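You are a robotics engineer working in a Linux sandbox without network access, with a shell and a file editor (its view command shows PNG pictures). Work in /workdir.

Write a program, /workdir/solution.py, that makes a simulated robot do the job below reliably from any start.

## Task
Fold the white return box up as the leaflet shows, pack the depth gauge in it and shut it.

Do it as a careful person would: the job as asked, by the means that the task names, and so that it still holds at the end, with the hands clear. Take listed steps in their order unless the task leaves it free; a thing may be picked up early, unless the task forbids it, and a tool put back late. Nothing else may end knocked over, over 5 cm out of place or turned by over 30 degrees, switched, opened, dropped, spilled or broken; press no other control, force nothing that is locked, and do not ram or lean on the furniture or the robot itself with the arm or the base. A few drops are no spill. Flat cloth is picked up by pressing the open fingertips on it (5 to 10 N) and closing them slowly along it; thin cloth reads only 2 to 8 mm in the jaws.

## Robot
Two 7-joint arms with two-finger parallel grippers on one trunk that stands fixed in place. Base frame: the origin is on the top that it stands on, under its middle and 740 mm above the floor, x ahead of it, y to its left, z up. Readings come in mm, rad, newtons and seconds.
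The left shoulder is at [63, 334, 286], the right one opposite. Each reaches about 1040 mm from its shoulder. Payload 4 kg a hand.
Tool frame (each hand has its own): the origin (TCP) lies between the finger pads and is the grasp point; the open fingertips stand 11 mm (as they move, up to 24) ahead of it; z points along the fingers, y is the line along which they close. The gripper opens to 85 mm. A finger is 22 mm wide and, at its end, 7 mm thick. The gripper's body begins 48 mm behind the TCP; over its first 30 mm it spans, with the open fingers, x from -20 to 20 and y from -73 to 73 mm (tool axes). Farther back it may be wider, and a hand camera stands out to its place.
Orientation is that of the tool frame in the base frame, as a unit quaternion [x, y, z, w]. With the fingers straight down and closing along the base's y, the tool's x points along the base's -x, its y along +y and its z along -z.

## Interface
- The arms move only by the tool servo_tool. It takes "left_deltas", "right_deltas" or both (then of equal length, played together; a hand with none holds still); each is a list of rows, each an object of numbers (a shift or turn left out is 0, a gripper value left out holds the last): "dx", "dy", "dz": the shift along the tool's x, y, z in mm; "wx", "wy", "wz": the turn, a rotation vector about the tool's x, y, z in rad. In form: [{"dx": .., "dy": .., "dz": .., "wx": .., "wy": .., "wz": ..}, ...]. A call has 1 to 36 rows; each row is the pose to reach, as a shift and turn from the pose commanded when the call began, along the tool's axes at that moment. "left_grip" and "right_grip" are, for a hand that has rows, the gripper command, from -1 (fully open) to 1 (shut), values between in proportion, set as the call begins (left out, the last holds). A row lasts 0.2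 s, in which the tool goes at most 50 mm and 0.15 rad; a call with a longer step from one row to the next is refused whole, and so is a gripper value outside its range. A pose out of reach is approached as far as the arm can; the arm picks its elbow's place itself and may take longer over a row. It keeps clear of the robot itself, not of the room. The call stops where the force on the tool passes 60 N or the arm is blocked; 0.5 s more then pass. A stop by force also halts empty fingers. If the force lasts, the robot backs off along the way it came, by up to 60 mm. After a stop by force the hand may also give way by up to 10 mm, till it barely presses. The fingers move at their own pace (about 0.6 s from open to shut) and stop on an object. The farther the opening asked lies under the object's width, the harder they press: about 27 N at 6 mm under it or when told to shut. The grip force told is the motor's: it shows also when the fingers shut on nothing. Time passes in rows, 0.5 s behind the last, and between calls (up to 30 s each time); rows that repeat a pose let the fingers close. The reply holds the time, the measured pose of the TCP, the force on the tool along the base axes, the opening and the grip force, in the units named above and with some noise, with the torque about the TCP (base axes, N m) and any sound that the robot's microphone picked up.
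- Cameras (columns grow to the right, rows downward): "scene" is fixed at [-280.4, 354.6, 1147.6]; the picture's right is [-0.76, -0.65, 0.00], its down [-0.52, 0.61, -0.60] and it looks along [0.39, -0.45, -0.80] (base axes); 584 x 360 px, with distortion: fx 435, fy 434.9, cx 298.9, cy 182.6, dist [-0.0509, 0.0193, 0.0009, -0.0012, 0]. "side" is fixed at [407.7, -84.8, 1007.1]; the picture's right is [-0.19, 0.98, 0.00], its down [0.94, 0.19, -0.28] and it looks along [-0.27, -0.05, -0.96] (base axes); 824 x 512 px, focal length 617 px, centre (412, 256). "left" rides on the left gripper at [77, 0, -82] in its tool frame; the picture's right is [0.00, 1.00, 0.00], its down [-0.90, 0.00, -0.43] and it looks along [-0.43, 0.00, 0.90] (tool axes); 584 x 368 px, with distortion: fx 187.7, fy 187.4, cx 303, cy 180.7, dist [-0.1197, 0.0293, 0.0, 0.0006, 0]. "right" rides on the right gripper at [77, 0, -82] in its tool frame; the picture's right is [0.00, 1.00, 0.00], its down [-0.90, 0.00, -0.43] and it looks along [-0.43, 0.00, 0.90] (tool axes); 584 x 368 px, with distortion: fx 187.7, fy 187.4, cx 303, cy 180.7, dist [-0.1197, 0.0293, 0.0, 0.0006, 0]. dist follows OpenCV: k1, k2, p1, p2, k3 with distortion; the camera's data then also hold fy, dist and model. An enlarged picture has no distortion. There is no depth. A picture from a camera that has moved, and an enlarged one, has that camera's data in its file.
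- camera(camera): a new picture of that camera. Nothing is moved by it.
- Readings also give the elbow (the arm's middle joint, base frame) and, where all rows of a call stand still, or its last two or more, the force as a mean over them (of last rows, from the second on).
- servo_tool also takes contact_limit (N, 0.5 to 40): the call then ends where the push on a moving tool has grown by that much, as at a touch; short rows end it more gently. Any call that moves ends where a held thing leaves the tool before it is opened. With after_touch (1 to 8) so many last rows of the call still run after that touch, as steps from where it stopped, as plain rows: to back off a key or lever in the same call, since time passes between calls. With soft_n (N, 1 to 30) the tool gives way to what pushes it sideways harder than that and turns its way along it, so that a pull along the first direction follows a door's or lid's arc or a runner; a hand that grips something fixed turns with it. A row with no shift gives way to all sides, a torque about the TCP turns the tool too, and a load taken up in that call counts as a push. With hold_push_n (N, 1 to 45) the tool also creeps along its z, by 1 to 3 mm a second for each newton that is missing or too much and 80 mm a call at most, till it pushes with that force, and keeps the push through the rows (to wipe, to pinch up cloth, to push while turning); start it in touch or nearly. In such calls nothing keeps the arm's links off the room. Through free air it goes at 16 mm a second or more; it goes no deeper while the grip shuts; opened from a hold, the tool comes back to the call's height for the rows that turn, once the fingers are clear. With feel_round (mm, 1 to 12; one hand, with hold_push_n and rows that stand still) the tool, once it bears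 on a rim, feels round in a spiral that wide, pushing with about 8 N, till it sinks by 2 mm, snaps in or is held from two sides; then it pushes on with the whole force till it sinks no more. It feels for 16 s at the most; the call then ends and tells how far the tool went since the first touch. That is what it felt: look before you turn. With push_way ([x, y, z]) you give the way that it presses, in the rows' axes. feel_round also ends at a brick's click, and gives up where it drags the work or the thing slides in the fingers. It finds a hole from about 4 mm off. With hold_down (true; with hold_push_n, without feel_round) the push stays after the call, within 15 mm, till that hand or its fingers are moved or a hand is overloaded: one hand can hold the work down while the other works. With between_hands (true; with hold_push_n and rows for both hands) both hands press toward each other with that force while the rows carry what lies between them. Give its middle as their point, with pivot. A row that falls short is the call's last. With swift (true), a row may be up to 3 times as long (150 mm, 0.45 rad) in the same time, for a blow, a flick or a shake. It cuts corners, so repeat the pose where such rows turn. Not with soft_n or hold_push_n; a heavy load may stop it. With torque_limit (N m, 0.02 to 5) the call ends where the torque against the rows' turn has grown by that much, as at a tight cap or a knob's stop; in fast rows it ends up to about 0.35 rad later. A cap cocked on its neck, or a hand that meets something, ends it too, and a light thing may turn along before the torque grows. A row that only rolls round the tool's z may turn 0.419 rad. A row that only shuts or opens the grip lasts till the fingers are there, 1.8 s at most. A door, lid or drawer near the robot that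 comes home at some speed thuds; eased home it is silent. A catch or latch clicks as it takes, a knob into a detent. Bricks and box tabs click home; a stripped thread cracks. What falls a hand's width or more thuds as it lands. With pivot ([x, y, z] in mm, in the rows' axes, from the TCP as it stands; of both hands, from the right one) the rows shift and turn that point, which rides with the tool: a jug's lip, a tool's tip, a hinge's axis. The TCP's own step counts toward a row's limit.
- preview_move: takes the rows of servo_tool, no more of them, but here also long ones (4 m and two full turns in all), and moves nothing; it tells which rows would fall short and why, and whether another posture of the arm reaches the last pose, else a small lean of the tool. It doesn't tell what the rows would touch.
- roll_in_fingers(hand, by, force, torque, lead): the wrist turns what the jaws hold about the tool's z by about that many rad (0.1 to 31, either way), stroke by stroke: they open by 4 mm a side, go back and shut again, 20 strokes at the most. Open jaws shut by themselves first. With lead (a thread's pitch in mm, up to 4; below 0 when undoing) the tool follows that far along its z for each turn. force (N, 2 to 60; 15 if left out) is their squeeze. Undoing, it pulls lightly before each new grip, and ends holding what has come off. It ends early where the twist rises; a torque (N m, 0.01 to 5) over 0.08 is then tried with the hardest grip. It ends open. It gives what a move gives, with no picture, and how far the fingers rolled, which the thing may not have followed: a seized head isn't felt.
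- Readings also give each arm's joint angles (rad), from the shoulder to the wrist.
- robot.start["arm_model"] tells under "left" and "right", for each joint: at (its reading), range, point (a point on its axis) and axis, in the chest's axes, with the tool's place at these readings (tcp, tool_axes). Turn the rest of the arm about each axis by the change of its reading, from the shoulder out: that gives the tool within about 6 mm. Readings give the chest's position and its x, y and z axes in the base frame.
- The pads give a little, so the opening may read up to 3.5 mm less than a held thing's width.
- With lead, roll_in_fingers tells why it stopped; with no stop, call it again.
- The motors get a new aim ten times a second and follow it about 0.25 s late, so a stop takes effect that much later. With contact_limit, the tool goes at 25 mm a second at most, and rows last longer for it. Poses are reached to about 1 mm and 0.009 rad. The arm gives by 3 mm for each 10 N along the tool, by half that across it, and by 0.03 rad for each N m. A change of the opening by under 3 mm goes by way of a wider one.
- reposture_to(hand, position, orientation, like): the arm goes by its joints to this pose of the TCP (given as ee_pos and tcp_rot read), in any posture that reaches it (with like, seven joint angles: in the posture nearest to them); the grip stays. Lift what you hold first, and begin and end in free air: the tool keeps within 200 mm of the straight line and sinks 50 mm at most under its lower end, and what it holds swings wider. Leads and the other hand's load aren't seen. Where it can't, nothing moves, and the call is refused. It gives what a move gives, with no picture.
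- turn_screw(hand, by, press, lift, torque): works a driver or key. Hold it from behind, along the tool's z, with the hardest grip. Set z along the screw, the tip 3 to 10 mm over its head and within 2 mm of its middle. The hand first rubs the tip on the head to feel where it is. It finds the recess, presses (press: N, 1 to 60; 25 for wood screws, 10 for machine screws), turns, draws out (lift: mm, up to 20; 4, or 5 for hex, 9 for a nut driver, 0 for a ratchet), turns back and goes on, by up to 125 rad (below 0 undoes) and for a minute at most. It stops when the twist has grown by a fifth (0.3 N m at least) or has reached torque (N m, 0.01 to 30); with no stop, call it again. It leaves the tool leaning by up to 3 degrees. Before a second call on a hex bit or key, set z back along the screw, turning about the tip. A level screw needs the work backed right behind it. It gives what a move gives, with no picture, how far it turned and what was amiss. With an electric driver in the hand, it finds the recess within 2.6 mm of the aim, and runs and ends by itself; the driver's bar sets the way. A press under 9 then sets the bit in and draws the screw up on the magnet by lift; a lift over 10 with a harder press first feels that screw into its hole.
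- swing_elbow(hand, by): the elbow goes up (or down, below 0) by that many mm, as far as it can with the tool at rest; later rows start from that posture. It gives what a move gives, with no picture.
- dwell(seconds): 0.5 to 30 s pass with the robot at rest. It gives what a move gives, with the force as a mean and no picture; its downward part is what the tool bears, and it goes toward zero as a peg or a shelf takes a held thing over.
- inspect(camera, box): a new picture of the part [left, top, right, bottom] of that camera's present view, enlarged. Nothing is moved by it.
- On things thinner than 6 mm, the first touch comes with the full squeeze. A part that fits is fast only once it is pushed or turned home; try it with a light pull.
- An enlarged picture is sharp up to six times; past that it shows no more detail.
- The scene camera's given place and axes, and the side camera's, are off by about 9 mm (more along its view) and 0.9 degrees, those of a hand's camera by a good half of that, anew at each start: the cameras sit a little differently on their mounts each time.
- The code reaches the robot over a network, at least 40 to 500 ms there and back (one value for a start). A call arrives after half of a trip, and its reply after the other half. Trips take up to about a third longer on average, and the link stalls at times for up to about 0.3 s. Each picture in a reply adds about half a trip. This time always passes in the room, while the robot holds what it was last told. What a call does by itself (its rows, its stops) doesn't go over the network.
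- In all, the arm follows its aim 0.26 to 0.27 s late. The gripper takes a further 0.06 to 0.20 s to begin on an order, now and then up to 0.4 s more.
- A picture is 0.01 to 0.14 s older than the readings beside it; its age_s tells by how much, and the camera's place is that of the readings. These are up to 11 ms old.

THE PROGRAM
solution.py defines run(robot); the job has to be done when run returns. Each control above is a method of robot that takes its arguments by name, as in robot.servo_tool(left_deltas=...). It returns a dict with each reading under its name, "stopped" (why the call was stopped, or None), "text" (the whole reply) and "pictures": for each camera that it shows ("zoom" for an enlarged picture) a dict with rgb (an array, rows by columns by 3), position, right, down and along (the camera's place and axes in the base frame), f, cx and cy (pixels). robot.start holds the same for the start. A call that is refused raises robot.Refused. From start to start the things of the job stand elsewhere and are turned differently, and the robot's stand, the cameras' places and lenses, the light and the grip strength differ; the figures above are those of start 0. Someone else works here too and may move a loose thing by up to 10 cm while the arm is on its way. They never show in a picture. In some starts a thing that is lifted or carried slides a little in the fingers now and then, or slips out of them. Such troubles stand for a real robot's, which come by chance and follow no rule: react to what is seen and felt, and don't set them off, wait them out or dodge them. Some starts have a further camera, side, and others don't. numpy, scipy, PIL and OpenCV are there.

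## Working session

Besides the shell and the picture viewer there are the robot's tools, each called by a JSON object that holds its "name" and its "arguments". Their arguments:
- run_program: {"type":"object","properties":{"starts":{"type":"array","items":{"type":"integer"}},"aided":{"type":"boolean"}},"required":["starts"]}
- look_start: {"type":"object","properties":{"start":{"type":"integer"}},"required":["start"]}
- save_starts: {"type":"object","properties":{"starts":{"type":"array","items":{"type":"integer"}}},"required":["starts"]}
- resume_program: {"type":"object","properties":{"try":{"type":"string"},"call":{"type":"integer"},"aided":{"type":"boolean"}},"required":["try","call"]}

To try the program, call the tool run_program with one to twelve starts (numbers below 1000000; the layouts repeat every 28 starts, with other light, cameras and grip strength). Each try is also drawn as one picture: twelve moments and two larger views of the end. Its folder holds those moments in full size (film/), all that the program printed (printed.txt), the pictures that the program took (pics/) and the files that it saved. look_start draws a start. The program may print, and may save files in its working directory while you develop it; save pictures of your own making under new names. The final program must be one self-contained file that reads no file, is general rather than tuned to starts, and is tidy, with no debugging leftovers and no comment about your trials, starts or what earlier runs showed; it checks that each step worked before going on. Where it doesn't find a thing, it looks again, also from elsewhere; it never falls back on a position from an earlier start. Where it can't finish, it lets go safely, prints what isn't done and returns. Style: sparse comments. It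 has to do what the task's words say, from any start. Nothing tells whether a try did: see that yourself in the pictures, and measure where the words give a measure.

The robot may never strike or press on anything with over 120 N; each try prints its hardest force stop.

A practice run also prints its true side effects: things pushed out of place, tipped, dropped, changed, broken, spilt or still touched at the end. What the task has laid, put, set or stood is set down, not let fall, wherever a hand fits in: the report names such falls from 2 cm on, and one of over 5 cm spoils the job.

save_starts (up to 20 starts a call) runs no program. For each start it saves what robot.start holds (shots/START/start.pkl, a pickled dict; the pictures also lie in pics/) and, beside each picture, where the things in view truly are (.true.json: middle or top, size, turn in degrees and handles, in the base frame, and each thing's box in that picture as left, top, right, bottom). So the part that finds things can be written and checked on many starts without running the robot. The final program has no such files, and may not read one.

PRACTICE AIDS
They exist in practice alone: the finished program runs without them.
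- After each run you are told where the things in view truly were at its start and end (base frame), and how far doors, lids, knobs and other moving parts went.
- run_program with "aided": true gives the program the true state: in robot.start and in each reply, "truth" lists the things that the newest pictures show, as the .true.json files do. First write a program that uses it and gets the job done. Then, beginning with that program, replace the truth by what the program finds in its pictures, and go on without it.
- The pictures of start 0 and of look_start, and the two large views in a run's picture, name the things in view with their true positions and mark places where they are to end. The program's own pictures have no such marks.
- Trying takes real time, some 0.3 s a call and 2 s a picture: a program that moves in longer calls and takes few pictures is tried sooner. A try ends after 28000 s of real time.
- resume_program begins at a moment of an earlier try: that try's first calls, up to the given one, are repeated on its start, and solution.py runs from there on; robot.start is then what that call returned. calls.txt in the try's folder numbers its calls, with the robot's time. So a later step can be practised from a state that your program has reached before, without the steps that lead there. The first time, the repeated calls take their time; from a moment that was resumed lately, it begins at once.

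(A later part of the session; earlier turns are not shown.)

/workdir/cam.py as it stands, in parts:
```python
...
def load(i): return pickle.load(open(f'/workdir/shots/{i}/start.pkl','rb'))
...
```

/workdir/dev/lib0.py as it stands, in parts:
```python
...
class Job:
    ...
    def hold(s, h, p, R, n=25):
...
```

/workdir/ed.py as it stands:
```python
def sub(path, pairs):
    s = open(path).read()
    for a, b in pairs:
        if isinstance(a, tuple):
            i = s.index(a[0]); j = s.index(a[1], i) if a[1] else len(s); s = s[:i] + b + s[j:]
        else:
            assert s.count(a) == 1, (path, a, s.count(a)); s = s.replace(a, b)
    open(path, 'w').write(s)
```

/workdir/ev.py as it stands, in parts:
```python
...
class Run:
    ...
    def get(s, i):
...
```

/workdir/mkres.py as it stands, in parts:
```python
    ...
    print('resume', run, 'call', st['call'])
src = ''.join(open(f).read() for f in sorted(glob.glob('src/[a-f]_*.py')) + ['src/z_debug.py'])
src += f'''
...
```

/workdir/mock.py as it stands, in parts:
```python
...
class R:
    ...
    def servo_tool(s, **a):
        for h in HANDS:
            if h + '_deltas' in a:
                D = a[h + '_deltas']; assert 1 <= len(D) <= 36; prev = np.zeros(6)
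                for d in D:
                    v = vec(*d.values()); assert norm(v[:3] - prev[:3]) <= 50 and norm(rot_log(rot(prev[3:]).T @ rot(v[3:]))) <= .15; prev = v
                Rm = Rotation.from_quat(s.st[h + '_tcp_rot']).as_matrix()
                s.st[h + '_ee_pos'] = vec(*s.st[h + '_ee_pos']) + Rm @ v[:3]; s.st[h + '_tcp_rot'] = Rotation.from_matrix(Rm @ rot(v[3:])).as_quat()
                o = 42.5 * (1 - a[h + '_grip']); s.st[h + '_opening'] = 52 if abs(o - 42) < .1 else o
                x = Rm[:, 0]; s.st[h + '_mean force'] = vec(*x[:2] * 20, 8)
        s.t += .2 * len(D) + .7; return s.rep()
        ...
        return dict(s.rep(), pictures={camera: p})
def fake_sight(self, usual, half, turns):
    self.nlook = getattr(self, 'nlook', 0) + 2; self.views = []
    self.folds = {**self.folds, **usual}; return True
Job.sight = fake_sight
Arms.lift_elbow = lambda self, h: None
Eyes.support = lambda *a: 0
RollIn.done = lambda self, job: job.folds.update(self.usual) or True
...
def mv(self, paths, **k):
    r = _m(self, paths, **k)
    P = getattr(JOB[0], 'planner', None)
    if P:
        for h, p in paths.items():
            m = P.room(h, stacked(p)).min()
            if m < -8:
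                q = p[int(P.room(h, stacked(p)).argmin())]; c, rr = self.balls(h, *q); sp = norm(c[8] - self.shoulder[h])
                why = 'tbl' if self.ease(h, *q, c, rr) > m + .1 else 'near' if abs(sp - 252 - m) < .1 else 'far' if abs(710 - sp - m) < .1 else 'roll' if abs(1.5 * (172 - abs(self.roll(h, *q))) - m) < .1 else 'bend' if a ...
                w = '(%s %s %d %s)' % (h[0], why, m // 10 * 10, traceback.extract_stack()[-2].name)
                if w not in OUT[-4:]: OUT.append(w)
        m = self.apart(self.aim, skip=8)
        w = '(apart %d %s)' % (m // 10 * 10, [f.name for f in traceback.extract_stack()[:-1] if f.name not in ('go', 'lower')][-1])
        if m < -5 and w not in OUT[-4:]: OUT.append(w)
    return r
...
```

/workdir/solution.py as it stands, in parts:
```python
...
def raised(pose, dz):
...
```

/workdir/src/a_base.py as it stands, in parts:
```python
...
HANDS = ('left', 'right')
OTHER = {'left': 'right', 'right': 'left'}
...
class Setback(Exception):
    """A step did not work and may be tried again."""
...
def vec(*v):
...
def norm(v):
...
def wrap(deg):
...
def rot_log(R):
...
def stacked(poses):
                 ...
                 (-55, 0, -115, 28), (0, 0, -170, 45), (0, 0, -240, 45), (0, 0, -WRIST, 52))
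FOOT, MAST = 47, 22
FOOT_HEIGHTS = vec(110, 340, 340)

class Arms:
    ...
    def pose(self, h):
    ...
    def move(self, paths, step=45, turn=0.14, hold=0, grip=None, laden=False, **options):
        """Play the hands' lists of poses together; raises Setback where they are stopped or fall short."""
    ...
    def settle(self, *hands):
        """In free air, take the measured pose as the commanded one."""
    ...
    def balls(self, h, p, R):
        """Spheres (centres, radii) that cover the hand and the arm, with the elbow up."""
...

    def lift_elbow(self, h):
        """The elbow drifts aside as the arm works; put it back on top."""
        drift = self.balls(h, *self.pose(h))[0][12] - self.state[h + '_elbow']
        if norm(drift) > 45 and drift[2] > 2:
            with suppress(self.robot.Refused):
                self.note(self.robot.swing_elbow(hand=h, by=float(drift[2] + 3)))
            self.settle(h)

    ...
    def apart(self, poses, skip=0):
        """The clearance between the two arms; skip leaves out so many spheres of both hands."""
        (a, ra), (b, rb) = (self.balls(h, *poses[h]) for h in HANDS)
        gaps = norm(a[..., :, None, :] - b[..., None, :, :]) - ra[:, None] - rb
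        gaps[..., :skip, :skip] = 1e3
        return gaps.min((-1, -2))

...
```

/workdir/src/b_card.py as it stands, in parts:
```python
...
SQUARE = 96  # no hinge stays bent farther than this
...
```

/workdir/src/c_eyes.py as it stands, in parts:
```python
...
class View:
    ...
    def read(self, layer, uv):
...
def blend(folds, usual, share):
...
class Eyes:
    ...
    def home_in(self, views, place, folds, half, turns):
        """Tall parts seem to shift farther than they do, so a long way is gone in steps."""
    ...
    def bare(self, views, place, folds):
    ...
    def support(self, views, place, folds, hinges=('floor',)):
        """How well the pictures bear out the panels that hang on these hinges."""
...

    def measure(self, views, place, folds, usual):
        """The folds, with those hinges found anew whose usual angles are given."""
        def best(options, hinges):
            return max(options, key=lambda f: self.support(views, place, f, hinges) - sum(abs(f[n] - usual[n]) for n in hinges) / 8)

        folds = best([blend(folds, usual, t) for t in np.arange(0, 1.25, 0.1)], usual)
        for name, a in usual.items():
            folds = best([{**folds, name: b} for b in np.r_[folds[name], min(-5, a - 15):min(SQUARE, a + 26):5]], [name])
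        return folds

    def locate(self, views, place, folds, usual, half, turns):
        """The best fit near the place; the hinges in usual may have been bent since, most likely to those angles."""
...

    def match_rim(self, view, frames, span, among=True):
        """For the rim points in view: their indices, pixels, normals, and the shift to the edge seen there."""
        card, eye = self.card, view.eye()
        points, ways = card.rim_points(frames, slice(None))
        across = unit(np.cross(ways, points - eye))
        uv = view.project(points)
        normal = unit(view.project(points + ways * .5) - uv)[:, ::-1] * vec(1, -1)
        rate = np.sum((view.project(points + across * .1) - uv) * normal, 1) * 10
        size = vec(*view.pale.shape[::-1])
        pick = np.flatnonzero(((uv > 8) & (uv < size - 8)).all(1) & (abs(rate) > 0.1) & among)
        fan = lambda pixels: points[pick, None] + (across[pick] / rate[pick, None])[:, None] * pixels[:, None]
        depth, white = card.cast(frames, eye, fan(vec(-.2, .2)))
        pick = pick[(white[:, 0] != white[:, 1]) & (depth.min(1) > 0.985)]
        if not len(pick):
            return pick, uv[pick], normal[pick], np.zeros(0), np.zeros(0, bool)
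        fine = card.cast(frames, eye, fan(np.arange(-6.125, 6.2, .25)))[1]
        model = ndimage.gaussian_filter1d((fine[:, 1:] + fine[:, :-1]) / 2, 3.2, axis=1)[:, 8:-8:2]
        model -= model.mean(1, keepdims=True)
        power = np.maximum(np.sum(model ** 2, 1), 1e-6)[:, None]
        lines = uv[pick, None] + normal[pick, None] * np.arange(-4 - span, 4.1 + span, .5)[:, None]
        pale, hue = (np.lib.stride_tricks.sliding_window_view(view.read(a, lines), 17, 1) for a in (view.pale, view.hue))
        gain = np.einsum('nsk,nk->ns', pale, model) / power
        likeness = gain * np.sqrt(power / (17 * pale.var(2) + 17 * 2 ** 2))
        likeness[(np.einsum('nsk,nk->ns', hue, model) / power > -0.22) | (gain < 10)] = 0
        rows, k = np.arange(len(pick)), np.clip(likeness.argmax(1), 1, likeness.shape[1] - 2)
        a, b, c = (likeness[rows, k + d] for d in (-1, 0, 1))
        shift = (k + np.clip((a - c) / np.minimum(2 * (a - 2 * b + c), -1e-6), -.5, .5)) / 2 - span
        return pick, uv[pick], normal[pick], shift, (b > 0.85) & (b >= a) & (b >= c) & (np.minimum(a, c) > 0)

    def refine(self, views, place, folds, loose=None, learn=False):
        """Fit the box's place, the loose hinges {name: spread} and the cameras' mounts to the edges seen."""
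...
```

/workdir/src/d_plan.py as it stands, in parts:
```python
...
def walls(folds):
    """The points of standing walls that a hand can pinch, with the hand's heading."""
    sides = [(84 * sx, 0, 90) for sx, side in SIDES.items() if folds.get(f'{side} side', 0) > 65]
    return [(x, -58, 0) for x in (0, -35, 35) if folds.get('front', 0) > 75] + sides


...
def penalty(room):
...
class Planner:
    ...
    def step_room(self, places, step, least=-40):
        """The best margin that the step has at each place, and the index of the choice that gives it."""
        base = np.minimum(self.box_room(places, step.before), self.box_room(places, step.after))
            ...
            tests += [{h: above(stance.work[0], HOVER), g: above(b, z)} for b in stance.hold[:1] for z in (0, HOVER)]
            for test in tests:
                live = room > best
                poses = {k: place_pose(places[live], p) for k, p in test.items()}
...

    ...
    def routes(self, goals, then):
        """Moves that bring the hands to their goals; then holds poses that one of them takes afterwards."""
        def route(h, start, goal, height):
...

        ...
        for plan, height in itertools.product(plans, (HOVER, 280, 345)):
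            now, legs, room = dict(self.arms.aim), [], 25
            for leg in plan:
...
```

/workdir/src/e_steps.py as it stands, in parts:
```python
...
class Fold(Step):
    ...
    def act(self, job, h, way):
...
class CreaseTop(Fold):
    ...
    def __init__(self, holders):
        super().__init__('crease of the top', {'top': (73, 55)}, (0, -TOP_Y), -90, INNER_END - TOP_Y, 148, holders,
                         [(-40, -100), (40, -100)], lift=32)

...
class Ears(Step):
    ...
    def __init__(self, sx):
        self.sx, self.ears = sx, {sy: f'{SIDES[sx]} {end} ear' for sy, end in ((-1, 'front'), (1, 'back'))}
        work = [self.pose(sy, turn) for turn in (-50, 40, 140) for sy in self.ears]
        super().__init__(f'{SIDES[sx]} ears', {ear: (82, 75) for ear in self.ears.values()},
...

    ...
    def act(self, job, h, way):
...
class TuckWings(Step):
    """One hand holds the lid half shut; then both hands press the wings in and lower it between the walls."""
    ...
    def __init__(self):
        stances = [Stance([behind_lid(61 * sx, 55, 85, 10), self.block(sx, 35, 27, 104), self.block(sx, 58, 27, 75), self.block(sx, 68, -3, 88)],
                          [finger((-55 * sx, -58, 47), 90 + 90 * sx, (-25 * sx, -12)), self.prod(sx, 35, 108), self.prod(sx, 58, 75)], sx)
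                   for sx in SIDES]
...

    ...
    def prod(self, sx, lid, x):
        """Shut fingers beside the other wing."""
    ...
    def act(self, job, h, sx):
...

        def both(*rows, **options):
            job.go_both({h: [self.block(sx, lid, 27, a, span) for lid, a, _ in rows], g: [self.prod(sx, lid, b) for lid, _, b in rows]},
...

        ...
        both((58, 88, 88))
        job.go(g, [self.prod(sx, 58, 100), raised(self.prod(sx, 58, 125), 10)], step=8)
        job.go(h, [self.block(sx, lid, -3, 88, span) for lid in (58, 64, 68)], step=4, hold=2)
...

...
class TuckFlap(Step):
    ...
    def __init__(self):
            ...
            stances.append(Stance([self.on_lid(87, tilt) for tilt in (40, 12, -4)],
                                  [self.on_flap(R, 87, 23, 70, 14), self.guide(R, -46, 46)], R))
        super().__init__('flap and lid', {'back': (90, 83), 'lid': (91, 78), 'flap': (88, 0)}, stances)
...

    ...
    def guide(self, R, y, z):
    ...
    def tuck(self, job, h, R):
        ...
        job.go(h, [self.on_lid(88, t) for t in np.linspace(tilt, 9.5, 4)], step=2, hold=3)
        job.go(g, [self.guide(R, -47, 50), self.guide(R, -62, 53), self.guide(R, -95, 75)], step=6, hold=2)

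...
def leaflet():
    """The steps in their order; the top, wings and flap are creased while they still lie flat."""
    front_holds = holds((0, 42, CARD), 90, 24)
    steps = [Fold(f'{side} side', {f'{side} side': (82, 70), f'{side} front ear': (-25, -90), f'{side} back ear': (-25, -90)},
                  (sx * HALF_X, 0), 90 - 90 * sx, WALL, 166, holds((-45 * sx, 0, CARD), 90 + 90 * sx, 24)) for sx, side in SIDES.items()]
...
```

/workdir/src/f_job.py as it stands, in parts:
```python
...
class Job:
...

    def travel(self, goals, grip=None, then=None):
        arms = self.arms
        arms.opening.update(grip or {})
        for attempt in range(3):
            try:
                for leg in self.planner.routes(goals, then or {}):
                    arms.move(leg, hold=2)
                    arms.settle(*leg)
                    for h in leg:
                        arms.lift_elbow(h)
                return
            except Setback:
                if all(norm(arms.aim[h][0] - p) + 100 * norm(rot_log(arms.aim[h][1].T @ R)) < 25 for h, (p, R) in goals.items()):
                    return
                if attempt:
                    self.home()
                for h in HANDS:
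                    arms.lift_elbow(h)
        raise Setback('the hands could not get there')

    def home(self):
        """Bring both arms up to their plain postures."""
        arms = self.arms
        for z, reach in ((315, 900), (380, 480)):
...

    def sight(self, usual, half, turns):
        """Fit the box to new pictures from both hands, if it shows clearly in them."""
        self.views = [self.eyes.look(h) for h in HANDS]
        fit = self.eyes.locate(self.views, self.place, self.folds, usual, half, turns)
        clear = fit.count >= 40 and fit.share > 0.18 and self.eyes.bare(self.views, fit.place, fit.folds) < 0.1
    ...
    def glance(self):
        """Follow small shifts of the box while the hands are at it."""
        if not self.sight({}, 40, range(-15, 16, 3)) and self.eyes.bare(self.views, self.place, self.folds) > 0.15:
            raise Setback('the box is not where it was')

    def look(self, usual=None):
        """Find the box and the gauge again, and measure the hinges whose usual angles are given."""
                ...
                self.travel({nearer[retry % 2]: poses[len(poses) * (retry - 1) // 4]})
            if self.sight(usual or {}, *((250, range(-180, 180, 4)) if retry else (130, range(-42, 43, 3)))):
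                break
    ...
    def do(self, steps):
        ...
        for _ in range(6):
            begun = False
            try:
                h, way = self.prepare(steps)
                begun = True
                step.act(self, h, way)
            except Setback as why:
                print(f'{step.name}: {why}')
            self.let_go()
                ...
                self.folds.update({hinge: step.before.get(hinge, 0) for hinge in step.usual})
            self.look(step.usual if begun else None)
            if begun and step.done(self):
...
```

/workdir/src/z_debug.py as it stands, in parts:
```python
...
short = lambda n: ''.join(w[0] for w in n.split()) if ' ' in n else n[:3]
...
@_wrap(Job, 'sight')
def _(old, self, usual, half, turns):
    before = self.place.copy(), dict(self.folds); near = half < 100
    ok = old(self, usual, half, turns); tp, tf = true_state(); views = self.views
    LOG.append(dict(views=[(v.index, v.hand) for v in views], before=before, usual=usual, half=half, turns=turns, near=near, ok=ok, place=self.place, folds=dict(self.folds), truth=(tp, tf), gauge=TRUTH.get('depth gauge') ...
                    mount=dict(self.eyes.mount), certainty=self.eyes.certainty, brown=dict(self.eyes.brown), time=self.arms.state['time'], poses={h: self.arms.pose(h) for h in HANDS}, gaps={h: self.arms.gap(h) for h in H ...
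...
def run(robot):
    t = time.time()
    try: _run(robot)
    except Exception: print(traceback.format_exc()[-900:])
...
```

```bash
cd /workdir; cat > /tmp/p.py <<'EOF'
from ed import sub
sub('src/c_eyes.py', [
(('    def measure(self, views', '    def match_rim('), '''    def locate(self, views, place, folds, usual, finished, half, turns):
        """The best fit near the place. The hinges in usual were to be bent to those angles, and most likely are if that finished."""
        likely = {name: a if finished else folds.get(name, 0) for name, a in usual.items()}

        def worth(p, f, hinges=('floor',)):
            misses = abs(vec(*(f[name] - a for name, a in likely.items())))
            return self.support(views, p, f, hinges) - np.sum(np.minimum(misses, 20) / 2 + misses / 16) * (1 if finished else .4)

        def measured(p):
            f = max((blend(folds, usual, t) for t in np.arange(0, 1.25, 0.1)), key=lambda f: worth(p, f, usual))
            for name, a in usual.items():
                angles = np.r_[f[name], a, min(0, a - 10, folds.get(name, 0)) - 5:min(SQUARE, a + 26):5]
                f = max(({**f, name: b} for b in angles), key=lambda f: worth(p, f, [name]))
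            return f

        def fitted(p, f):
            fit = self.refine(views, p, f, {name: 5 for name in (*usual, 'front', 'back', 'lid') if abs(f.get(name, 0)) > 5})
            for name in f:
                if abs(fit.folds[name] - f[name]) > 5:
                    fit.folds = max(fit.folds, {**fit.folds, name: f[name]}, key=lambda g: worth(fit.place, g, [name]))
            return worth(fit.place, fit.folds), fit

        fits, best = [], lambda options: max(options, key=lambda option: option[0])[1]
        for share in (0,) if not usual else (1, 0, .25, .55) if finished else (0, 1, .25, .55):
            guess = blend(folds, usual, share)
            found = self.home_in(views, place, guess, half, turns)
            new = [fitted(p, guess) for p in [place, found][:1 + (norm(wrap(found - place)) > 5)]]
            if usual:
                new.append(fitted(best(new).place, measured(best(new).place)))
            fits += new
            if best(fits).share > 0.5:
                break
        return best(fits)

'''),
])
sub('src/f_job.py', [
("    def sight(self, usual, half, turns):", "    def sight(self, usual, finished, half, turns):"),
("self.eyes.locate(self.views, self.place, self.folds, usual, half, turns)", "self.eyes.locate(self.views, self.place, self.folds, usual, finished, half, turns)"),
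("self.sight({}, 40,", "self.sight({}, True, 40,"),
("def look(self, usual=None):", "def look(self, usual=None, finished=True):"),
("if self.sight(usual or {}, *(", "if self.sight(usual or {}, finished, *("),
("            begun = False\n", "            begun = finished = False\n"),
("                step.act(self, h, way)\n", "                step.act(self, h, way)\n                finished = True\n"),
("self.look(step.usual if begun else None)", "self.look(step.usual if begun else None, finished)"),
(('    def travel(', '    def home('), '''    def travel(self, goals, grip=None, then=None):
        arms = self.arms
        arms.opening.update(grip or {})
        for attempt in range(3):
            try:
                for leg in self.planner.routes(goals, then or {}):
                    arms.move(leg, hold=2)
                    arms.settle(*leg)
                    for h in leg:
                        arms.lift_elbow(h)
            except Setback:
                for h in HANDS:
                    arms.lift_elbow(h)
            twisted = attempt < 2 and any(norm(arms.drift(h)) > 140 for h in HANDS)
            there = all(norm(arms.aim[h][0] - p) + 100 * norm(rot_log(arms.aim[h][1].T @ R)) < 25 for h, (p, R) in goals.items())
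            clear = attempt or all(arms.apart({h: stacked(poses), OTHER[h]: arms.aim[OTHER[h]]}).min() > 0 for h, poses in (then or {}).items())
            if there and clear and not twisted:
                return
            if attempt or twisted:
                self.home()
        raise Setback('the hands could not get there')

'''),
])
sub('src/a_base.py', [
("""    def lift_elbow(self, h):
        \"\"\"The elbow drifts aside as the arm works; put it back on top.\"\"\"
        drift = self.balls(h, *self.pose(h))[0][12] - self.state[h + '_elbow']
""", """    def drift(self, h):
        return self.balls(h, *self.pose(h))[0][12] - self.state[h + '_elbow']

    def lift_elbow(self, h):
        \"\"\"The elbow drifts aside as the arm works; put it back on top.\"\"\"
        drift = self.drift(h)
"""),
("        gaps = norm(a[..., :, None, :] - b[..., None, :, :]) - ra[:, None] - rb\n",
 "        gaps = norm(a[..., :, None, :] - b[..., None, :, :]) - (ra + ELBOW_PLAY)[:, None] - rb - ELBOW_PLAY\n"),
("FOOT, MAST = 47, 22\n", "ELBOW_PLAY = vec(*[0] * 9, 5, 12, 20, 25, 20, 12, 5, 0)\nFOOT, MAST = 47, 22\n"),
])
sub('src/d_plan.py', [
(("            now, legs, room = dict(self.arms.aim), [], 25", None), '''            now, legs, cost = dict(self.arms.aim), [], len(plan) + height / 100
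            for leg in plan:
                legs.append({h: route(h, now[h], goal, height) for h, goal in leg.items()})
                poses = {h: stacked(legs[-1].get(h, [now[h]])) for h in HANDS}
                for room in (self.arms.apart(poses) - 10, *(self.room(h, poses[h]) for h in leg)):
                    toll = penalty(room)
                    cost += toll.max() - max(toll[0], toll[-1]) + toll.mean() / len(plan)
                now.update(leg)
            for h, later in then.items():
                cost += 2 * penalty(self.arms.apart({h: stacked(later), OTHER[h]: now[OTHER[h]]}).min() - 20)
            options.append((cost, legs))
        return min(options, key=lambda o: o[0])[1]
'''),
])
sub('src/z_debug.py', [
("def _(old, self, usual, half, turns):", "def _(old, self, usual, finished, half, turns):"),
("ok = old(self, usual, half, turns);", "ok = old(self, usual, finished, half, turns);"),
("before=before, usual=usual,", "before=before, usual=usual, finished=finished,"),
("    t = time.time()\n    try: _run", "    t = time.time(); TuckWings.squeeze = int(abs(robot.start['left_ee_pos'][0]) * 10) % 2 == 1; print('squeeze', TuckWings.squeeze)\n    try: _run"),
])
sub('mock.py', [("def fake_sight(self, usual, half, turns):", "def fake_sight(self, usual, finished, half, turns):"), ("('go', 'lower')", "('go', 'go_both', 'lower')")])
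EOF
python3 /tmp/p.py
cat > e14.py <<'EOF'
"""RUN:LOOK[u] ...: one look replayed from the true state before it (u: unfinished)"""
exec(open('/workdir/ev.py').read())
ST = leaflet()
for spec in sys.argv[1:]:
    run, looks = spec.split(':'); r = Run(run)
    for s in (looks.split(',') if looks else [str(i) for i, L in enumerate(r.log) if L['usual']]):
        i = int(s.rstrip('u')); L, E, V = r.get(i); tp, tf = L['truth']; usual = L['usual']
        folds = {n: a for n, a in tf.items() if n in L['before'][1]}; folds.update({n: L['before'][1][n] for n in usual})
        t = time.time(); fit = E.locate(V, L['before'][0], folds, usual, L.get('finished', 'u' not in s), L['half'], L['turns']); bare = E.bare(V, fit.place, fit.folds)
        ok = fit.count >= 40 and fit.share > .18 and bare < .1
        e = wrap(fit.place - tp); bad = ['%s %.0f/%.0f' % (short(n), fit.folds.get(n, 0), x) for n, x in tf.items() if abs(fit.folds.get(n, 0) - x) > 12 or n in usual]
        print(run[-7:], s, '' if ok else 'FAILED', e.round(1), 'sh %.2f b %.2f' % (fit.share, bare), *bad, '%.0fs' % (time.time() - t), '<<<' * any(abs(fit.folds.get(n, 0) - x) > 9 for n, x in tf.items()), flush=True)
EOF
export OMP_NUM_THREADS=1
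python3 e14.py 072_start27:13,19,26u,32,41 072_start7:10,21,34,37,46,70 072_start12:6,28 > /tmp/a.txt 2>&1 &
python3 e14.py 072_start3:14,33 072_start15:21u,27u 072_start18:11,23,56u,32 072_start22:83,49,76 072_start10:33 > /tmp/b.txt 2>&1; wait; cat /tmp/a.txt /tmp/b.txt
```

```text
start27 13  [0.3 0.5 0.1] sh 0.54 b 0.00 lfe -25/-14 ls 81/79 lbe -15/-14 3s <<<
start27 19  [ 0.  -0.6  0.2] sh 0.59 b 0.00 lfe 82/84 lbe 79/82 3s 
start27 26u  [ 0.2  0.8 -0. ] sh 0.41 b 0.00 rfe 96/82 rbe -5/-34 12s <<<
start27 32  [ 0.4 -0.2  0.1] sh 0.25 b 0.00 top 14/14 10s 
start27 41  [-0.  -1.1 -0.3] sh 0.46 b 0.00 inn 96/98 top 82/81 fro 90/89 16s 
_start7 10  [ 0.1  0.3 -0.3] sh 0.67 b 0.00 lbe -9/-8 ls 80/77 lfe -9/-8 3s 
_start7 21  [ 0.2 -1.1 -0.5] sh 0.66 b 0.00 lbe 81/80 lfe 82/82 3s 
_start7 34  [-0.7 -1.6 -0.5] sh 0.48 b 0.00 top 5/8 10s 
_start7 37  [ 0.4 -1.1 -0.6] sh 0.41 b 0.00 top 58/74 9s <<<
_start7 46  [-0.2 -0.8  0. ] sh 0.70 b 0.00 lw 5/2 3s 
_start7 70  [-1.1 -0.1  0. ] sh 0.47 b 0.00 lw 84/59 lid 25/24 bac 49/49 rw 85/48 19s <<<
start12 6  [-0.9  0.8 -0.4] sh 0.56 b 0.00 lbe -14/-10 ls 84/79 lfe -15/-10 3s 
start12 28  [-0.9 -0.4  0. ] sh 0.53 b 0.00 fro 94/89 top 94/81 inn 95/98 3s <<<
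_start3 14  [-0.5  1.7 -0.2] sh 0.60 b 0.00 lbe 82/82 lfe 82/80 3s 
_start3 33  [-0.8  1.7  0.2] sh 0.49 b 0.00 inn 45/33 top 70/69 fro 54/52 17s <<<
start15 21u  [-0.6 -0.1  0.3] sh 0.42 b 0.00 lbe -26/-25 lfe -26/24 16s <<<
start15 27u  [ 0.5  0.4 -0.6] sh 0.42 b 0.00 top 57/9 inn 0/71 11s <<<
start18 11  [-0.2  1.1 -0.1] sh 0.50 b 0.00 lfe -25/-11 ls 67/79 lbe -25/-11 3s <<<
start18 23  [ 0.6  1.5 -0.2] sh 0.29 b 0.00 top 11/11 10s 
start18 56u  [-0.2 -0.2 -0.1] sh 0.46 b 0.00 bac 48/45 rw 66/63 lid 12/14 lw 65/64 22s 
start18 32  [0.7 2.4 0. ] sh 0.47 b 0.00 inn 96/97 top 82/82 fro 90/89 13s 
start22 83  [ 0.8  2.1 -0.3] sh 0.40 b 0.01 lw 64/63 bac 52/49 lid 27/30 rw 90/65 19s <<<
start22 49  [ 0.4  0.3 -0.2] sh 0.50 b 0.00 fro 86/89 top 82/80 inn 96/99 15s 
start22 76  [0.2 0.2 0.4] sh 0.39 b 0.00 bac 54/46 lid 4/14 11s <<<
start10 33  [-0.9  0.3 -0.2] sh 0.52 b 0.00 lw 8/11 2s 
```

```bash
cd /workdir; python3 - <<'EOF'
from ed import sub
sub('src/e_steps.py', [("{f'{side} side': (82, 70),", "{f'{side} side': (81, 60),"), ("{'top': (73, 55)}", "{'top': (74, 48)}")])
sub('src/d_plan.py', [("folds.get(f'{side} side', 0) > 65]", "folds.get(f'{side} side', 0) > 59]")])
EOF
export OMP_NUM_THREADS=1; (python3 mock.py 15 27 > /tmp/a.txt 2>&1 &  python3 mock.py 22 0 > /tmp/b.txt 2>&1; wait); cat /tmp/a.txt /tmp/b.txt
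python3 - <<'EOF'
import sys; sys.path.insert(0,'/workdir')
import cam
print([(n, int(abs(cam.load(n)['left_ee_pos'][0]) * 10) % 2) for n in range(28)])
EOF
```

```text
wings: a wing stands on the wall
The box is folded, packed and shut.
15 0l >[200,-40,-260] 1l (r pillar10@64,172,215 -20 travel) (r pillar10@64,172,315 -20 home) (r pillar10@63,149,380 -20 home) (r pillar10@64,172,215 -20 pick_gauge) (r pillar11@64,172,110 -20 pick_gauge) (r pillar11@64,172,52 -20 pick_gauge) (r pillar11@64,172,22 -20 pick_gauge) (r pillar11@64,172,34 -20 bear) G[50,-600,-180] >[140,-160,-360] 2l >[160,0,-270] >[140,160,-180] 3r >[100,180,-260] >[80,160,-270] 4r 5r >[120,140,-280] 6r >[160,20,-210] >[160,0,-200] 7l (r pillar12@114,-56,215 -30 travel) >[140,100,-90] >[160,20,10] >[160,0,20] 8r (l pillar12@74,119,215 -20 travel) >[100,160,90] >[80,180,100] 9l (l pillar9@15,-50,361 -50 travel) >[160,40,40] >[160,80,-30] 10l >[140,160,-100] 11r 12r G[135,161,80] >[180,20,-30] 13l (l near -20 go_both) 14l (r near -30 go_both) | sim 1745 cpu 154
Traceback (most recent call last):
  File "/workdir/mock.py", line 72, in <module>
    OUT = []; r = R(n); t = time.time(); run(r)
                                         ~~~^^^
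  File "/workdir/src/f_job.py", line 368, in run
    job.survey()
    ~~~~~~~~~~^^
  File "/workdir/mock.py", line 36, in <lambda>
    old = getattr(Job, name); setattr(Job, name, lambda self, *a, **k: f(old, self, *a, **k))
                                                                       ~^^^^^^^^^^^^^^^^^^^^
  File "/workdir/mock.py", line 39, in _s
    find_gauge = FG; old(self); find_gauge = lambda views, c, *a: (self.gauge.copy(), 1.0)
                     ~~~^^^^^^
  File "/workdir/src/f_job.py", line 109, in survey
    views += [self.eyes.look(h) for h in HANDS]
              ~~~~~~~~~~~~~~^^^
  File "/workdir/src/c_eyes.py", line 86, in look
    return View(self.arms.note(self.arms.robot.camera(camera=h))['pictures'][h], h, self)
                               ~~~~~~~~~~~~~~~~~~~~~~^^^^^^^^^^
  File "/workdir/mock.py", line 26, in camera
    p = [p for p in s.pics if p['name'] == 'scene'][0] if camera == 'scene' else s.hand[s.k % 4]; s.k += camera != 'scene'
                                                                                 ~~~~~~^^^^^^^^^
IndexError: list index out of range
wings: a wing stands on the wall
The box is folded, packed and shut.
22 0l (apart -10 home) >[100,-180,180] >[200,-80,310] 1r G[200,-550,270] >[200,100,210] >[140,160,180] 2r >[200,60,250] >[140,-160,360] 3l G[-50,-700,180] >[220,-280,360] >[240,-460,350] 4r (l far -20 home) 5r >[240,-260,350] (l far -40 home) >[200,-180,300] >[200,-220,200] 6l >[100,-160,270] 7l >[160,-160,300] (apart -30 home) >[120,-160,320] 8r >[220,-120,350] 9l >[200,-120,240] >[200,-160,210] 10r 11r >[200,-80,210] 12r G[198,-76,390] >[220,-40,210] 13r 14r (l near -20 go_both) | sim 1772 cpu 180
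wings: a wing stands on the wall
The box is folded, packed and shut.
0 G[250,-500,90] >[320,20,0] 0l 1l 2l (r bend -20 home) 3l 4r 5r 6r 7r 8l 9l 10l 11l 12r G[320,15,180] >[300,20,-20] 13l 14l | sim 1032 cpu 89
[(0, 1), (1, 1), (2, 0), (3, 0), (4, 1), (5, 0), (6, 0), (7, 1), (8, 0), (9, 1), (10, 0), (11, 0), (12, 1), (13, 1), (14, 0), (15, 0), (16, 0), (17, 0), (18, 0), (19, 0), (20, 1), (21, 0), (22, 0), (23, 0), (24, 0), (25, 1), (26, 0), (27, 1)]
```

```bash
cd /workdir; python3 - <<'EOF'
from ed import sub
sub('src/e_steps.py', [
("self.prod(sx, 35, 108), self.prod(sx, 58, 75)], sx)", "self.prod(sx, 35, 108), self.prod(sx, 58, 75),\n                           self.prod(sx, 58, 115)], sx)"),
("raised(self.prod(sx, 58, 125), 10)", "raised(self.prod(sx, 58, 115), 10)"),
("self.guide(R, -46, 46)], R))", "self.guide(R, -47, 46), self.guide(R, -85, 70)], R))"),
("self.guide(R, -95, 75)]", "self.guide(R, -85, 70)]"),
("def both(*rows, **options):", "def both(*rows):"),
])
sub('mock.py', [("vec(*x[:2] * 20, 8)", "vec(*x[:2] * 20, 6)"), ("Arms.lift_elbow = lambda self, h: None", "Arms.lift_elbow = lambda self, h: None\nArms.drift = lambda self, h: vec(0, 0, 0)")])
EOF
export OMP_NUM_THREADS=1; (python3 mock.py 4 > /tmp/a.txt 2>&1 &  python3 mock.py 2 > /tmp/b.txt 2>&1; wait); cat /tmp/a.txt /tmp/b.txt; cat mk.sh; bash mk.sh; tail -3 solution.py; python3 -m py_compile solution.py; cp -r src src_bak4
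```

```text
Traceback (most recent call last):
  File "/workdir/mock.py", line 73, in <module>
    OUT = []; r = R(n); t = time.time(); run(r)
                                         ~~~^^^
  File "/workdir/src/f_job.py", line 368, in run
    job.survey()
    ~~~~~~~~~~^^
  File "/workdir/mock.py", line 37, in <lambda>
    old = getattr(Job, name); setattr(Job, name, lambda self, *a, **k: f(old, self, *a, **k))
                                                                       ~^^^^^^^^^^^^^^^^^^^^
  File "/workdir/mock.py", line 40, in _s
    find_gauge = FG; old(self); find_gauge = lambda views, c, *a: (self.gauge.copy(), 1.0)
                     ~~~^^^^^^
  File "/workdir/src/f_job.py", line 109, in survey
    views += [self.eyes.look(h) for h in HANDS]
              ~~~~~~~~~~~~~~^^^
  File "/workdir/src/c_eyes.py", line 86, in look
    return View(self.arms.note(self.arms.robot.camera(camera=h))['pictures'][h], h, self)
                               ~~~~~~~~~~~~~~~~~~~~~~^^^^^^^^^^
  File "/workdir/mock.py", line 26, in camera
    p = [p for p in s.pics if p['name'] == 'scene'][0] if camera == 'scene' else s.hand[s.k % 4]; s.k += camera != 'scene'
                                                                                 ~~~~~~^^^^^^^^^
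IndexError: list index out of range
The box is folded, packed and shut.
2 G[300,450,360] >[320,-20,30] 0r 1l 2l >[420,100,20] 3r (apart -10 act) (apart -40 rise) 4r 5r 6r 7r 8l 9l 10l 11l 12l G[422,95,380] 13l 14l | sim 717 cpu 54
cd /workdir; cat src/[a-f]_*.py src/z_debug.py > solution.py; echo "CHEAT = ${1:-False}" >> solution.py; python3 -c "import solution"; date
    e = np.array([x for x in ELB if x[2] > 0] or [(0, 0, 0)]); print('real %.0f cpu %.0f elbows %d' % (time.time() - t, time.process_time(), len(e)), e.mean(0))
CHEAT = True
CHEAT = False
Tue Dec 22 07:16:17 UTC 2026
```

```bash
cd /workdir; python3 - <<'EOF'
from ed import sub
sub('src/e_steps.py', [
("work = [self.pose(sy, turn) for turn in (-50, 40, 140) for sy in self.ears]", "work = [self.pose(sy, turn, z) for turn, z in ((-50, 7), (40, 7), (140, 7), (55, 60)) for sy in self.ears]"),
])
sub('src/d_plan.py', [
("            for test in tests:\n", "            tests += [{h: raised(stance.work[-1], 180), g: raised(b, 180)} for b in stance.hold[-1:]]\n            for test in tests:\n"),
])
EOF
export OMP_NUM_THREADS=1; (python3 mock.py 15 > /tmp/a.txt 2>&1 &  python3 mock.py 2 > /tmp/b.txt 2>&1; wait); cat /tmp/a.txt /tmp/b.txt; bash mk.sh; rm -r src_bak4; cp -r src src_bak4
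```

```text
The box is folded, packed and shut.
15 0l >[200,-40,-260] 1l (r pillar10@64,172,215 -20 travel) (r pillar10@64,172,215 -20 pick_gauge) (r pillar11@64,172,110 -20 pick_gauge) (r pillar11@64,172,52 -20 pick_gauge) (r pillar11@64,172,22 -20 pick_gauge) (r pillar11@64,172,34 -20 bear) G[50,-600,-180] >[140,-160,-360] 2l >[160,0,-270] >[140,160,-180] 3r >[100,180,-260] >[80,160,-270] 4r 5r >[120,140,-280] 6r >[160,20,-210] >[160,0,-200] 7l (r pillar12@114,-56,345 -30 travel) >[140,100,-90] >[160,20,10] >[160,0,20] 8r (l pillar12@74,119,215 -20 travel) >[100,160,90] >[80,180,100] 9l (l pillar11@45,75,345 -50 travel) >[160,40,40] >[160,80,-30] 10l (l pillar11@11,87,234 -30 travel) >[140,160,-100] 11r 12r G[135,161,80] >[140,140,-110] >[200,80,-180] 13r (r pillar10@147,79,85 -20 go_both) 14r (l near -10 go_both) (l near -20 go_both) | sim 1145 cpu 110
The box is folded, packed and shut.
2 G[600,300,360] >[300,-20,20] 0l 1r 2l 3r 4r 5r 6r 7l >[420,60,20] 8r 9l 10l 11l 12l G[422,55,380] 13l 14l | sim 760 cpu 58
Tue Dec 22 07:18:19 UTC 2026
```

{"name": "run_program", "arguments": {"starts": [1,4,9,13,20,25,2,5,11,16,17,19], "aided": true}}

```text
start 1: the program ran to its end; ended at 1584 s after 629 calls; force stops 0; side effects: none; picture: runs/074_start1/film.png
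truly, at the start (base frame, mm): white return box middle [190.0, -22.0, 2.0], turned 69.0 degrees; depth gauge middle [229.0, 151.0, 10.0], turned -1.0 degrees; white return box inside top [189.0, -22.0, 3.0], turned 69.0 degrees; white return box inner wall middle [308.0, -68.0, 2.0], turned to 0.0 degrees (shut 90.0, open 0.0); white return box wall top middle [287.0, -60.0, 2.0], turned to -0.0 degrees (shut 90.0, open 0.0); white return box front wall middle [266.0, -52.0, 2.0], turned to -0.0 degrees (shut 90.0, open 0.0); white return box right front ear middle [304.0, 42.0, 2.0], turned to -0.0 degrees (shut 90.0, open 0.0); white return box left front ear middle [230.0, -146.0, 2.0], turned to -0.0 degrees (shut 90.0, open 0.0); white return box right side middle [227.0, 72.0, 2.0], turned to 0.0 degrees (shut 90.0, open 0.0); white return box left side middle [153.0, -116.0, 2.0], turned to 0.0 degrees (shut 90.0, open 0.0); white return box back wall middle [115.0, 7.0, 2.0], turned to -0.0 degrees (shut 90.0, open 0.0); white return box right back ear middle [152.0, 101.0, 2.0], turned to 0.0 degrees (shut 90.0, open 0.0)
truly, at the end (base frame, mm): white return box middle [337.0, 64.0, 2.0], turned 95.0 degrees; depth gauge middle [336.0, 68.0, 13.0], turned -85.0 degrees; white return box inside top [336.0, 64.0, 3.0], turned 95.0 degrees; white return box lid middle [332.0, 64.0, 38.0], turned to 92.4 degrees (shut 90.0, open 0.0); white return box wall top middle [396.0, 70.0, 41.0], turned to 84.8 degrees (shut 90.0, open 0.0); white return box front wall middle [399.0, 70.0, 21.0], turned to 89.2 degrees (shut 90.0, open 0.0); white return box inner wall middle [392.0, 69.0, 22.0], turned to 94.2 degrees (shut 90.0, open 0.0); white return box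 lid flap middle [388.0, 69.0, 20.0], turned to 87.8 degrees (shut 90.0, open 0.0); white return box back wall middle [276.0, 59.0, 21.0], turned to 90.3 degrees (shut 90.0, open 0.0); white return box left front ear middle [401.0, 12.0, 21.0], turned to 89.5 degrees (shut 90.0, open 0.0); white return box right front ear middle [390.0, 127.0, 21.0], turned to 89.5 degrees (shut 90.0, open 0.0); white return box right lid wing middle [328.0, 142.0, 24.0], turned to 87.0 degrees (shut 90.0, open 0.0); white return box left lid wing middle [341.0, -13.0, 24.0], turned to 87.1 degrees (shut 90.0, open 0.0); white return box right back ear middle [274.0, 118.0, 21.0], turned to 89.7 degrees (shut 90.0, open 0.0); white return box left back ear middle [284.0, 0.0, 21.0], turned to 89.7 degrees (shut 90.0, open 0.0); white return box right side middle [330.0, 146.0, 21.0], turned to 89.3 degrees (shut 90.0, open 0.0)
truly, parts that move: white return box inner wall turns from 90 (shut) to 0 (open) degrees: 0 at the start, 0 to 107.8 on the way, 94.2 at the end; white return box wall top turns from 90 (shut) to 0 (open) degrees: -0 at the start, -0 to 143 on the way, 84.8 at the end; white return box front wall turns from 90 (shut) to 0 (open) degrees: -0 at the start, -0.1 to 90.8 on the way, 89.2 at the end; white return box right front ear turns from 90 (shut) to 0 (open) degrees: -0 at the start, -72.6 to 151.1 on the way, 89.5 at the end; white return box left front ear turns from 90 (shut) to 0 (open) degrees: -0 at the start, -72.2 to 148.7 on the way, 89.5 at the end; white return box right side turns from 90 (shut) to 0 (open) degrees: 0 at the start, -0.1 to 159.2 on the way, 89.3 at the end; white return box left side turns from 90 (shut) to 0 (open) degrees: 0 at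 the start, 0 to 158.6 on the way, 89.3 at the end; white return box back wall turns from 90 (shut) to 0 (open) degrees: -0 at the start, -0.2 to 90.7 on the way, 90.3 at the end
squeeze True
  gauge 228,148,0 -> 300,450,90
  > 262,-47,123 off -58,-47,-57
  > 334,-42,150 off 14,-42,-30
  > 341,-14,168 off 21,-14,-12
   elbow l 90 -> 50 1.7s
  > 322,-1,179 off 
0 RIGHT SIDE t277 321,-0,179 l0 r18
  L12   rs 9/9 
0 RIGHT SIDE t332 325,-1,179 l0 r15
  L15   rs 83/84 
1 LEFT SIDE t389 327,-0,179 l0 r13
  L18   ls 25/80 
1 LEFT SIDE t465 324,0,179 l0 r16
  L19   ls 25/80 
  L20n   ls 25/80 
  L21   ls 30/88 
1 LEFT SIDE t511 324,0,179 l0 r16
  L22   ls 30/88 
  L23n   ls 30/88 
  L24   ls 20/91 
1 LEFT SIDE t559 324,-0,179 l0 r16
  L25   ls 20/91 
  L26n   ls 20/91 
  L27   ls 79/93 
2 LEFT EARS t605 323,-1,180 l0 r17
  L28   ls 79/93 
  L29n   ls 79/93 
  L30   lfe 82/81 lbe 82/82 
3 RIGHT EARS t660 323,-1,180 r4 r16
  L33   rfe 82/83 rbe 81/83 
4 TOP t716 322,-0,180 l0 r18
  L35n FAILED [-1.9 -0.5 -0.3] 
  L36   top 78/78 
5 FRONT WALL t782 321,-3,180 l0 r20
  L38n FAILED [-1.6 -0.5 -0.4] 
  L39  [-2.4 -1.8 -0.2] top 74/72 fro 40/44 
6 INNER WALL t836 320,-6,181 l3 r15
   stop row 9 (left hand): the held thing left the tool -0,0,2 -1,-1,3 do act
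   heard click, click
  L42  [ 3.7  1.  -1.1] inn 96/99 top 82/80 fro 89/89 
7 LEFT WING t908 325,-4,180 l2 r15
  L45   lw 73/62 
8 RIGHT WING t979 319,-4,181 l2 r21
  L48   rw 50/59 
9 FLAP t1043 322,-5,181 r3 r18
   elbow l 72 -> 48 1.6s
  L51   fla 66/70 
10 LID OFF THE TABLE t1104 321,-3,181 r5 r19
   elbow r 47 -> 47 0.0s
  L54   bac 22/25 
11 BACK WALL t1144 321,-5,181 r3 r20
  L57   bac 44/46 lid 18/14 
12 DEPTH GAUGE t1192 321,-6,182 l0 r21
  gauge 303,447,90 -> 321,-2,1
  L59  [-1.4 -2.4  0.5] 
  L60  [-1.3 -2.9  0.6] 
  > 299,17,200 off 
13 WINGS t1277 299,17,200 r3 r21
  L64   rw 61/59 bac 45/49 lid 21/17 lw 85/62 
  L65   lw 85/62 
  L66   lw 85/62 
  > 318,58,-260 off 
13 WINGS t1405 318,58,-260 l1 r30
  L67   lw 85/62 
  L68n   lw 85/62 
  L69   rw 85/84 bac 89/90 lid 54/51 lw 85/85 
14 FLAP AND LID t1485 336,64,-265 l0 r18
  L72   bac 92/91 lid 81/92 fla 25/89 
14 FLAP AND LID t1554 338,63,-265 l0 r16
  L73   fla 25/89 
  L74   bac 91/90 lid 83/92 fla 19/88 
The box is folded, packed and shut.
real 2818 cpu 313 elbows 14 [74.5 32.5  1.7]

start 4: the program ran to its end; ended at 1321 s after 473 calls; force stops 0; side effects: return box on the floor; picture: runs/074_start4/film.png
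truly, at the start (base frame, mm): white return box middle [253.0, -36.0, 2.0], turned 101.0 degrees; depth gauge middle [195.0, 183.0, 10.0], turned 16.0 degrees; white return box inside top [251.0, -36.0, 3.0], turned 101.0 degrees; white return box left front ear middle [353.0, -119.0, 2.0], turned to -0.0 degrees (shut 90.0, open 0.0); white return box inner wall middle [377.0, -11.0, 2.0], turned to -0.0 degrees (shut 90.0, open 0.0); white return box wall top middle [355.0, -15.0, 2.0], turned to -0.0 degrees (shut 90.0, open 0.0); white return box front wall middle [332.0, -20.0, 2.0], turned to -0.0 degrees (shut 90.0, open 0.0); white return box left side middle [273.0, -135.0, 2.0], turned to 0.0 degrees (shut 90.0, open 0.0); white return box right front ear middle [314.0, 79.0, 2.0], turned to -0.0 degrees (shut 90.0, open 0.0); white return box left back ear middle [194.0, -151.0, 2.0], turned to 0.0 degrees (shut 90.0, open 0.0); white return box back wall middle [173.0, -52.0, 2.0], turned to -0.0 degrees (shut 90.0, open 0.0); white return box right side middle [233.0, 63.0, 2.0], turned to 0.0 degrees (shut 90.0, open 0.0); white return box left lid wing middle [114.0, -157.0, 2.0], turned to 0.0 degrees (shut 90.0, open 0.0); white return box right back ear middle [154.0, 47.0, 2.0], turned to 0.0 degrees (shut 90.0, open 0.0); white return box lid middle [99.0, -67.0, 2.0], turned to -0.0 degrees (shut 90.0, open 0.0)
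truly, at the end (base frame, mm): white return box middle [511.0, 93.0, -681.0], turned -124.0 degrees; depth gauge middle [631.0, -13.0, -727.0], turned -125.0 degrees; white return box inside top [513.0, 91.0, -681.0], turned -124.0 degrees
truly, parts that move: white return box left front ear turns from 90 (shut) to 0 (open) degrees: -0 at the start, -71.9 to 149.3 on the way, 89.5 at the end; white return box inner wall turns from 90 (shut) to 0 (open) degrees: -0 at the start, -0 to 114.4 on the way, 93.4 at the end; white return box wall top turns from 90 (shut) to 0 (open) degrees: -0 at the start, -0 to 137.4 on the way, 86 at the end; white return box front wall turns from 90 (shut) to 0 (open) degrees: -0 at the start, -0.1 to 90.7 on the way, 89.3 at the end; white return box left side turns from 90 (shut) to 0 (open) degrees: 0 at the start, 0 to 158.8 on the way, 89.3 at the end; white return box right front ear turns from 90 (shut) to 0 (open) degrees: -0 at the start, -71.4 to 146.8 on the way, 89.5 at the end; white return box left back ear turns from 90 (shut) to 0 (open) degrees: 0 at the start, -71.8 to 150.5 on the way, 85.2 at the end; white return box back wall turns from 90 (shut) to 0 (open) degrees: -0 at the start, -0.4 to 90.7 on the way, 44.9 at the end
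squeeze True
   elbow r 70 -> 53 1.6s
0 RIGHT SIDE t96 252,-36,101 l1 r12
  L3   rs 84/83 
1 LEFT SIDE t151 252,-37,102 r5 r11
  L6   ls 82/83 
   stop row 5 (right hand): the force on the tool changed by as much as was asked; the  -0,1,-0 0,-1,2 carry_gauge set_down
  gauge 196,181,20 -> 200,-550,-90
  > 301,-1,90 off 
2 RIGHT EARS t306 301,-1,90 l0 r18
  L12   rfe 81/80 rbe 81/80 
3 LEFT EARS t360 301,-1,91 r3 r16
  L15   lfe 82/82 lbe 82/82 
   elbow l 45 -> 45 1.2s
  > 263,59,161 off 
4 TOP t470 263,59,161 l1 r26
  L19n FAILED  
  L20  [-1.9 -0.5  0.7] top 79/74 
5 FRONT WALL t521 261,57,161 l1 r26
  L22n FAILED [-1.8 -0.4  0.6] 
  L23  [-1.7 -0.   0.6] top 72/68 fro 44/45 
6 INNER WALL t572 260,57,161 l4 r22
   stop row 6 (left hand): the held thing left the tool -0,-0,1 -0,-1,4 do act
   heard click, click
  L26  [ 1.9 -1.7 -0.5] inn 96/97 top 82/82 fro 89/89 
  > 218,102,201 off 
7 LEFT WING t694 218,102,201 r3 r27
  L31   lw 54/58 
8 RIGHT WING t756 217,102,201 l2 r28
  L34   rw 54/55 
9 FLAP t804 221,104,200 r5 r25
  L37   fla 68/69 
  > 239,199,310 off 
10 LID OFF THE TABLE t910 239,199,310 l3 r27
  L42   bac 27/26 
11 BACK WALL t950 240,200,310 l1 r28
  L44n  [-0.2 -2.5 -0. ] 
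  L45   bac 48/46 lid 13/15 
12 DEPTH GAUGE t999 240,200,310 r0 r30
  gauge 197,-544,270 -> 236,196,310
  L48  [-1.9 -2.5 -0.4] 
  > 261,198,430 off 
  > 299,179,450 off 
13 WINGS t1131 299,179,450 r2 r20
   elbow r 140 -> 51 2.2s
  L53n FAILED  tilt 3
   heard thud
  L54 FAILED [ 148.    85.1 -146.3] bac 46/45 lw 61/58 lid 14/14 rw 61/53 tilt 54
  L55 FAILED [ 148.    85.1 -146.3] bac 46/45 lw 61/58 lid 14/14 rw 61/53 tilt 54
  L56 FAILED [ 148.    85.1 -146.3] bac 46/45 lw 61/58 lid 14/14 rw 61/53 tilt 54
  L57 FAILED [ 148.    85.1 -146.3] bac 46/45 lw 61/58 lid 14/14 rw 61/53 tilt 54
  L58 FAILED [ 148.    85.1 -146.3] bac 46/45 lw 61/58 lid 14/14 rw 61/53 tilt 54
Stopped: the box was lost from sight. Not done: wings, flap and lid.
real 2324 cpu 322 elbows 11 [86.9 33.1  1.9]

start 9: the program ran to its end; ended at 1466 s after 544 calls; force stops 0; side effects: return gauge on the floor; return gauge was dropped, not set down; depth gauge was let fall 73 cm into its place; picture: runs/074_start9/film.png
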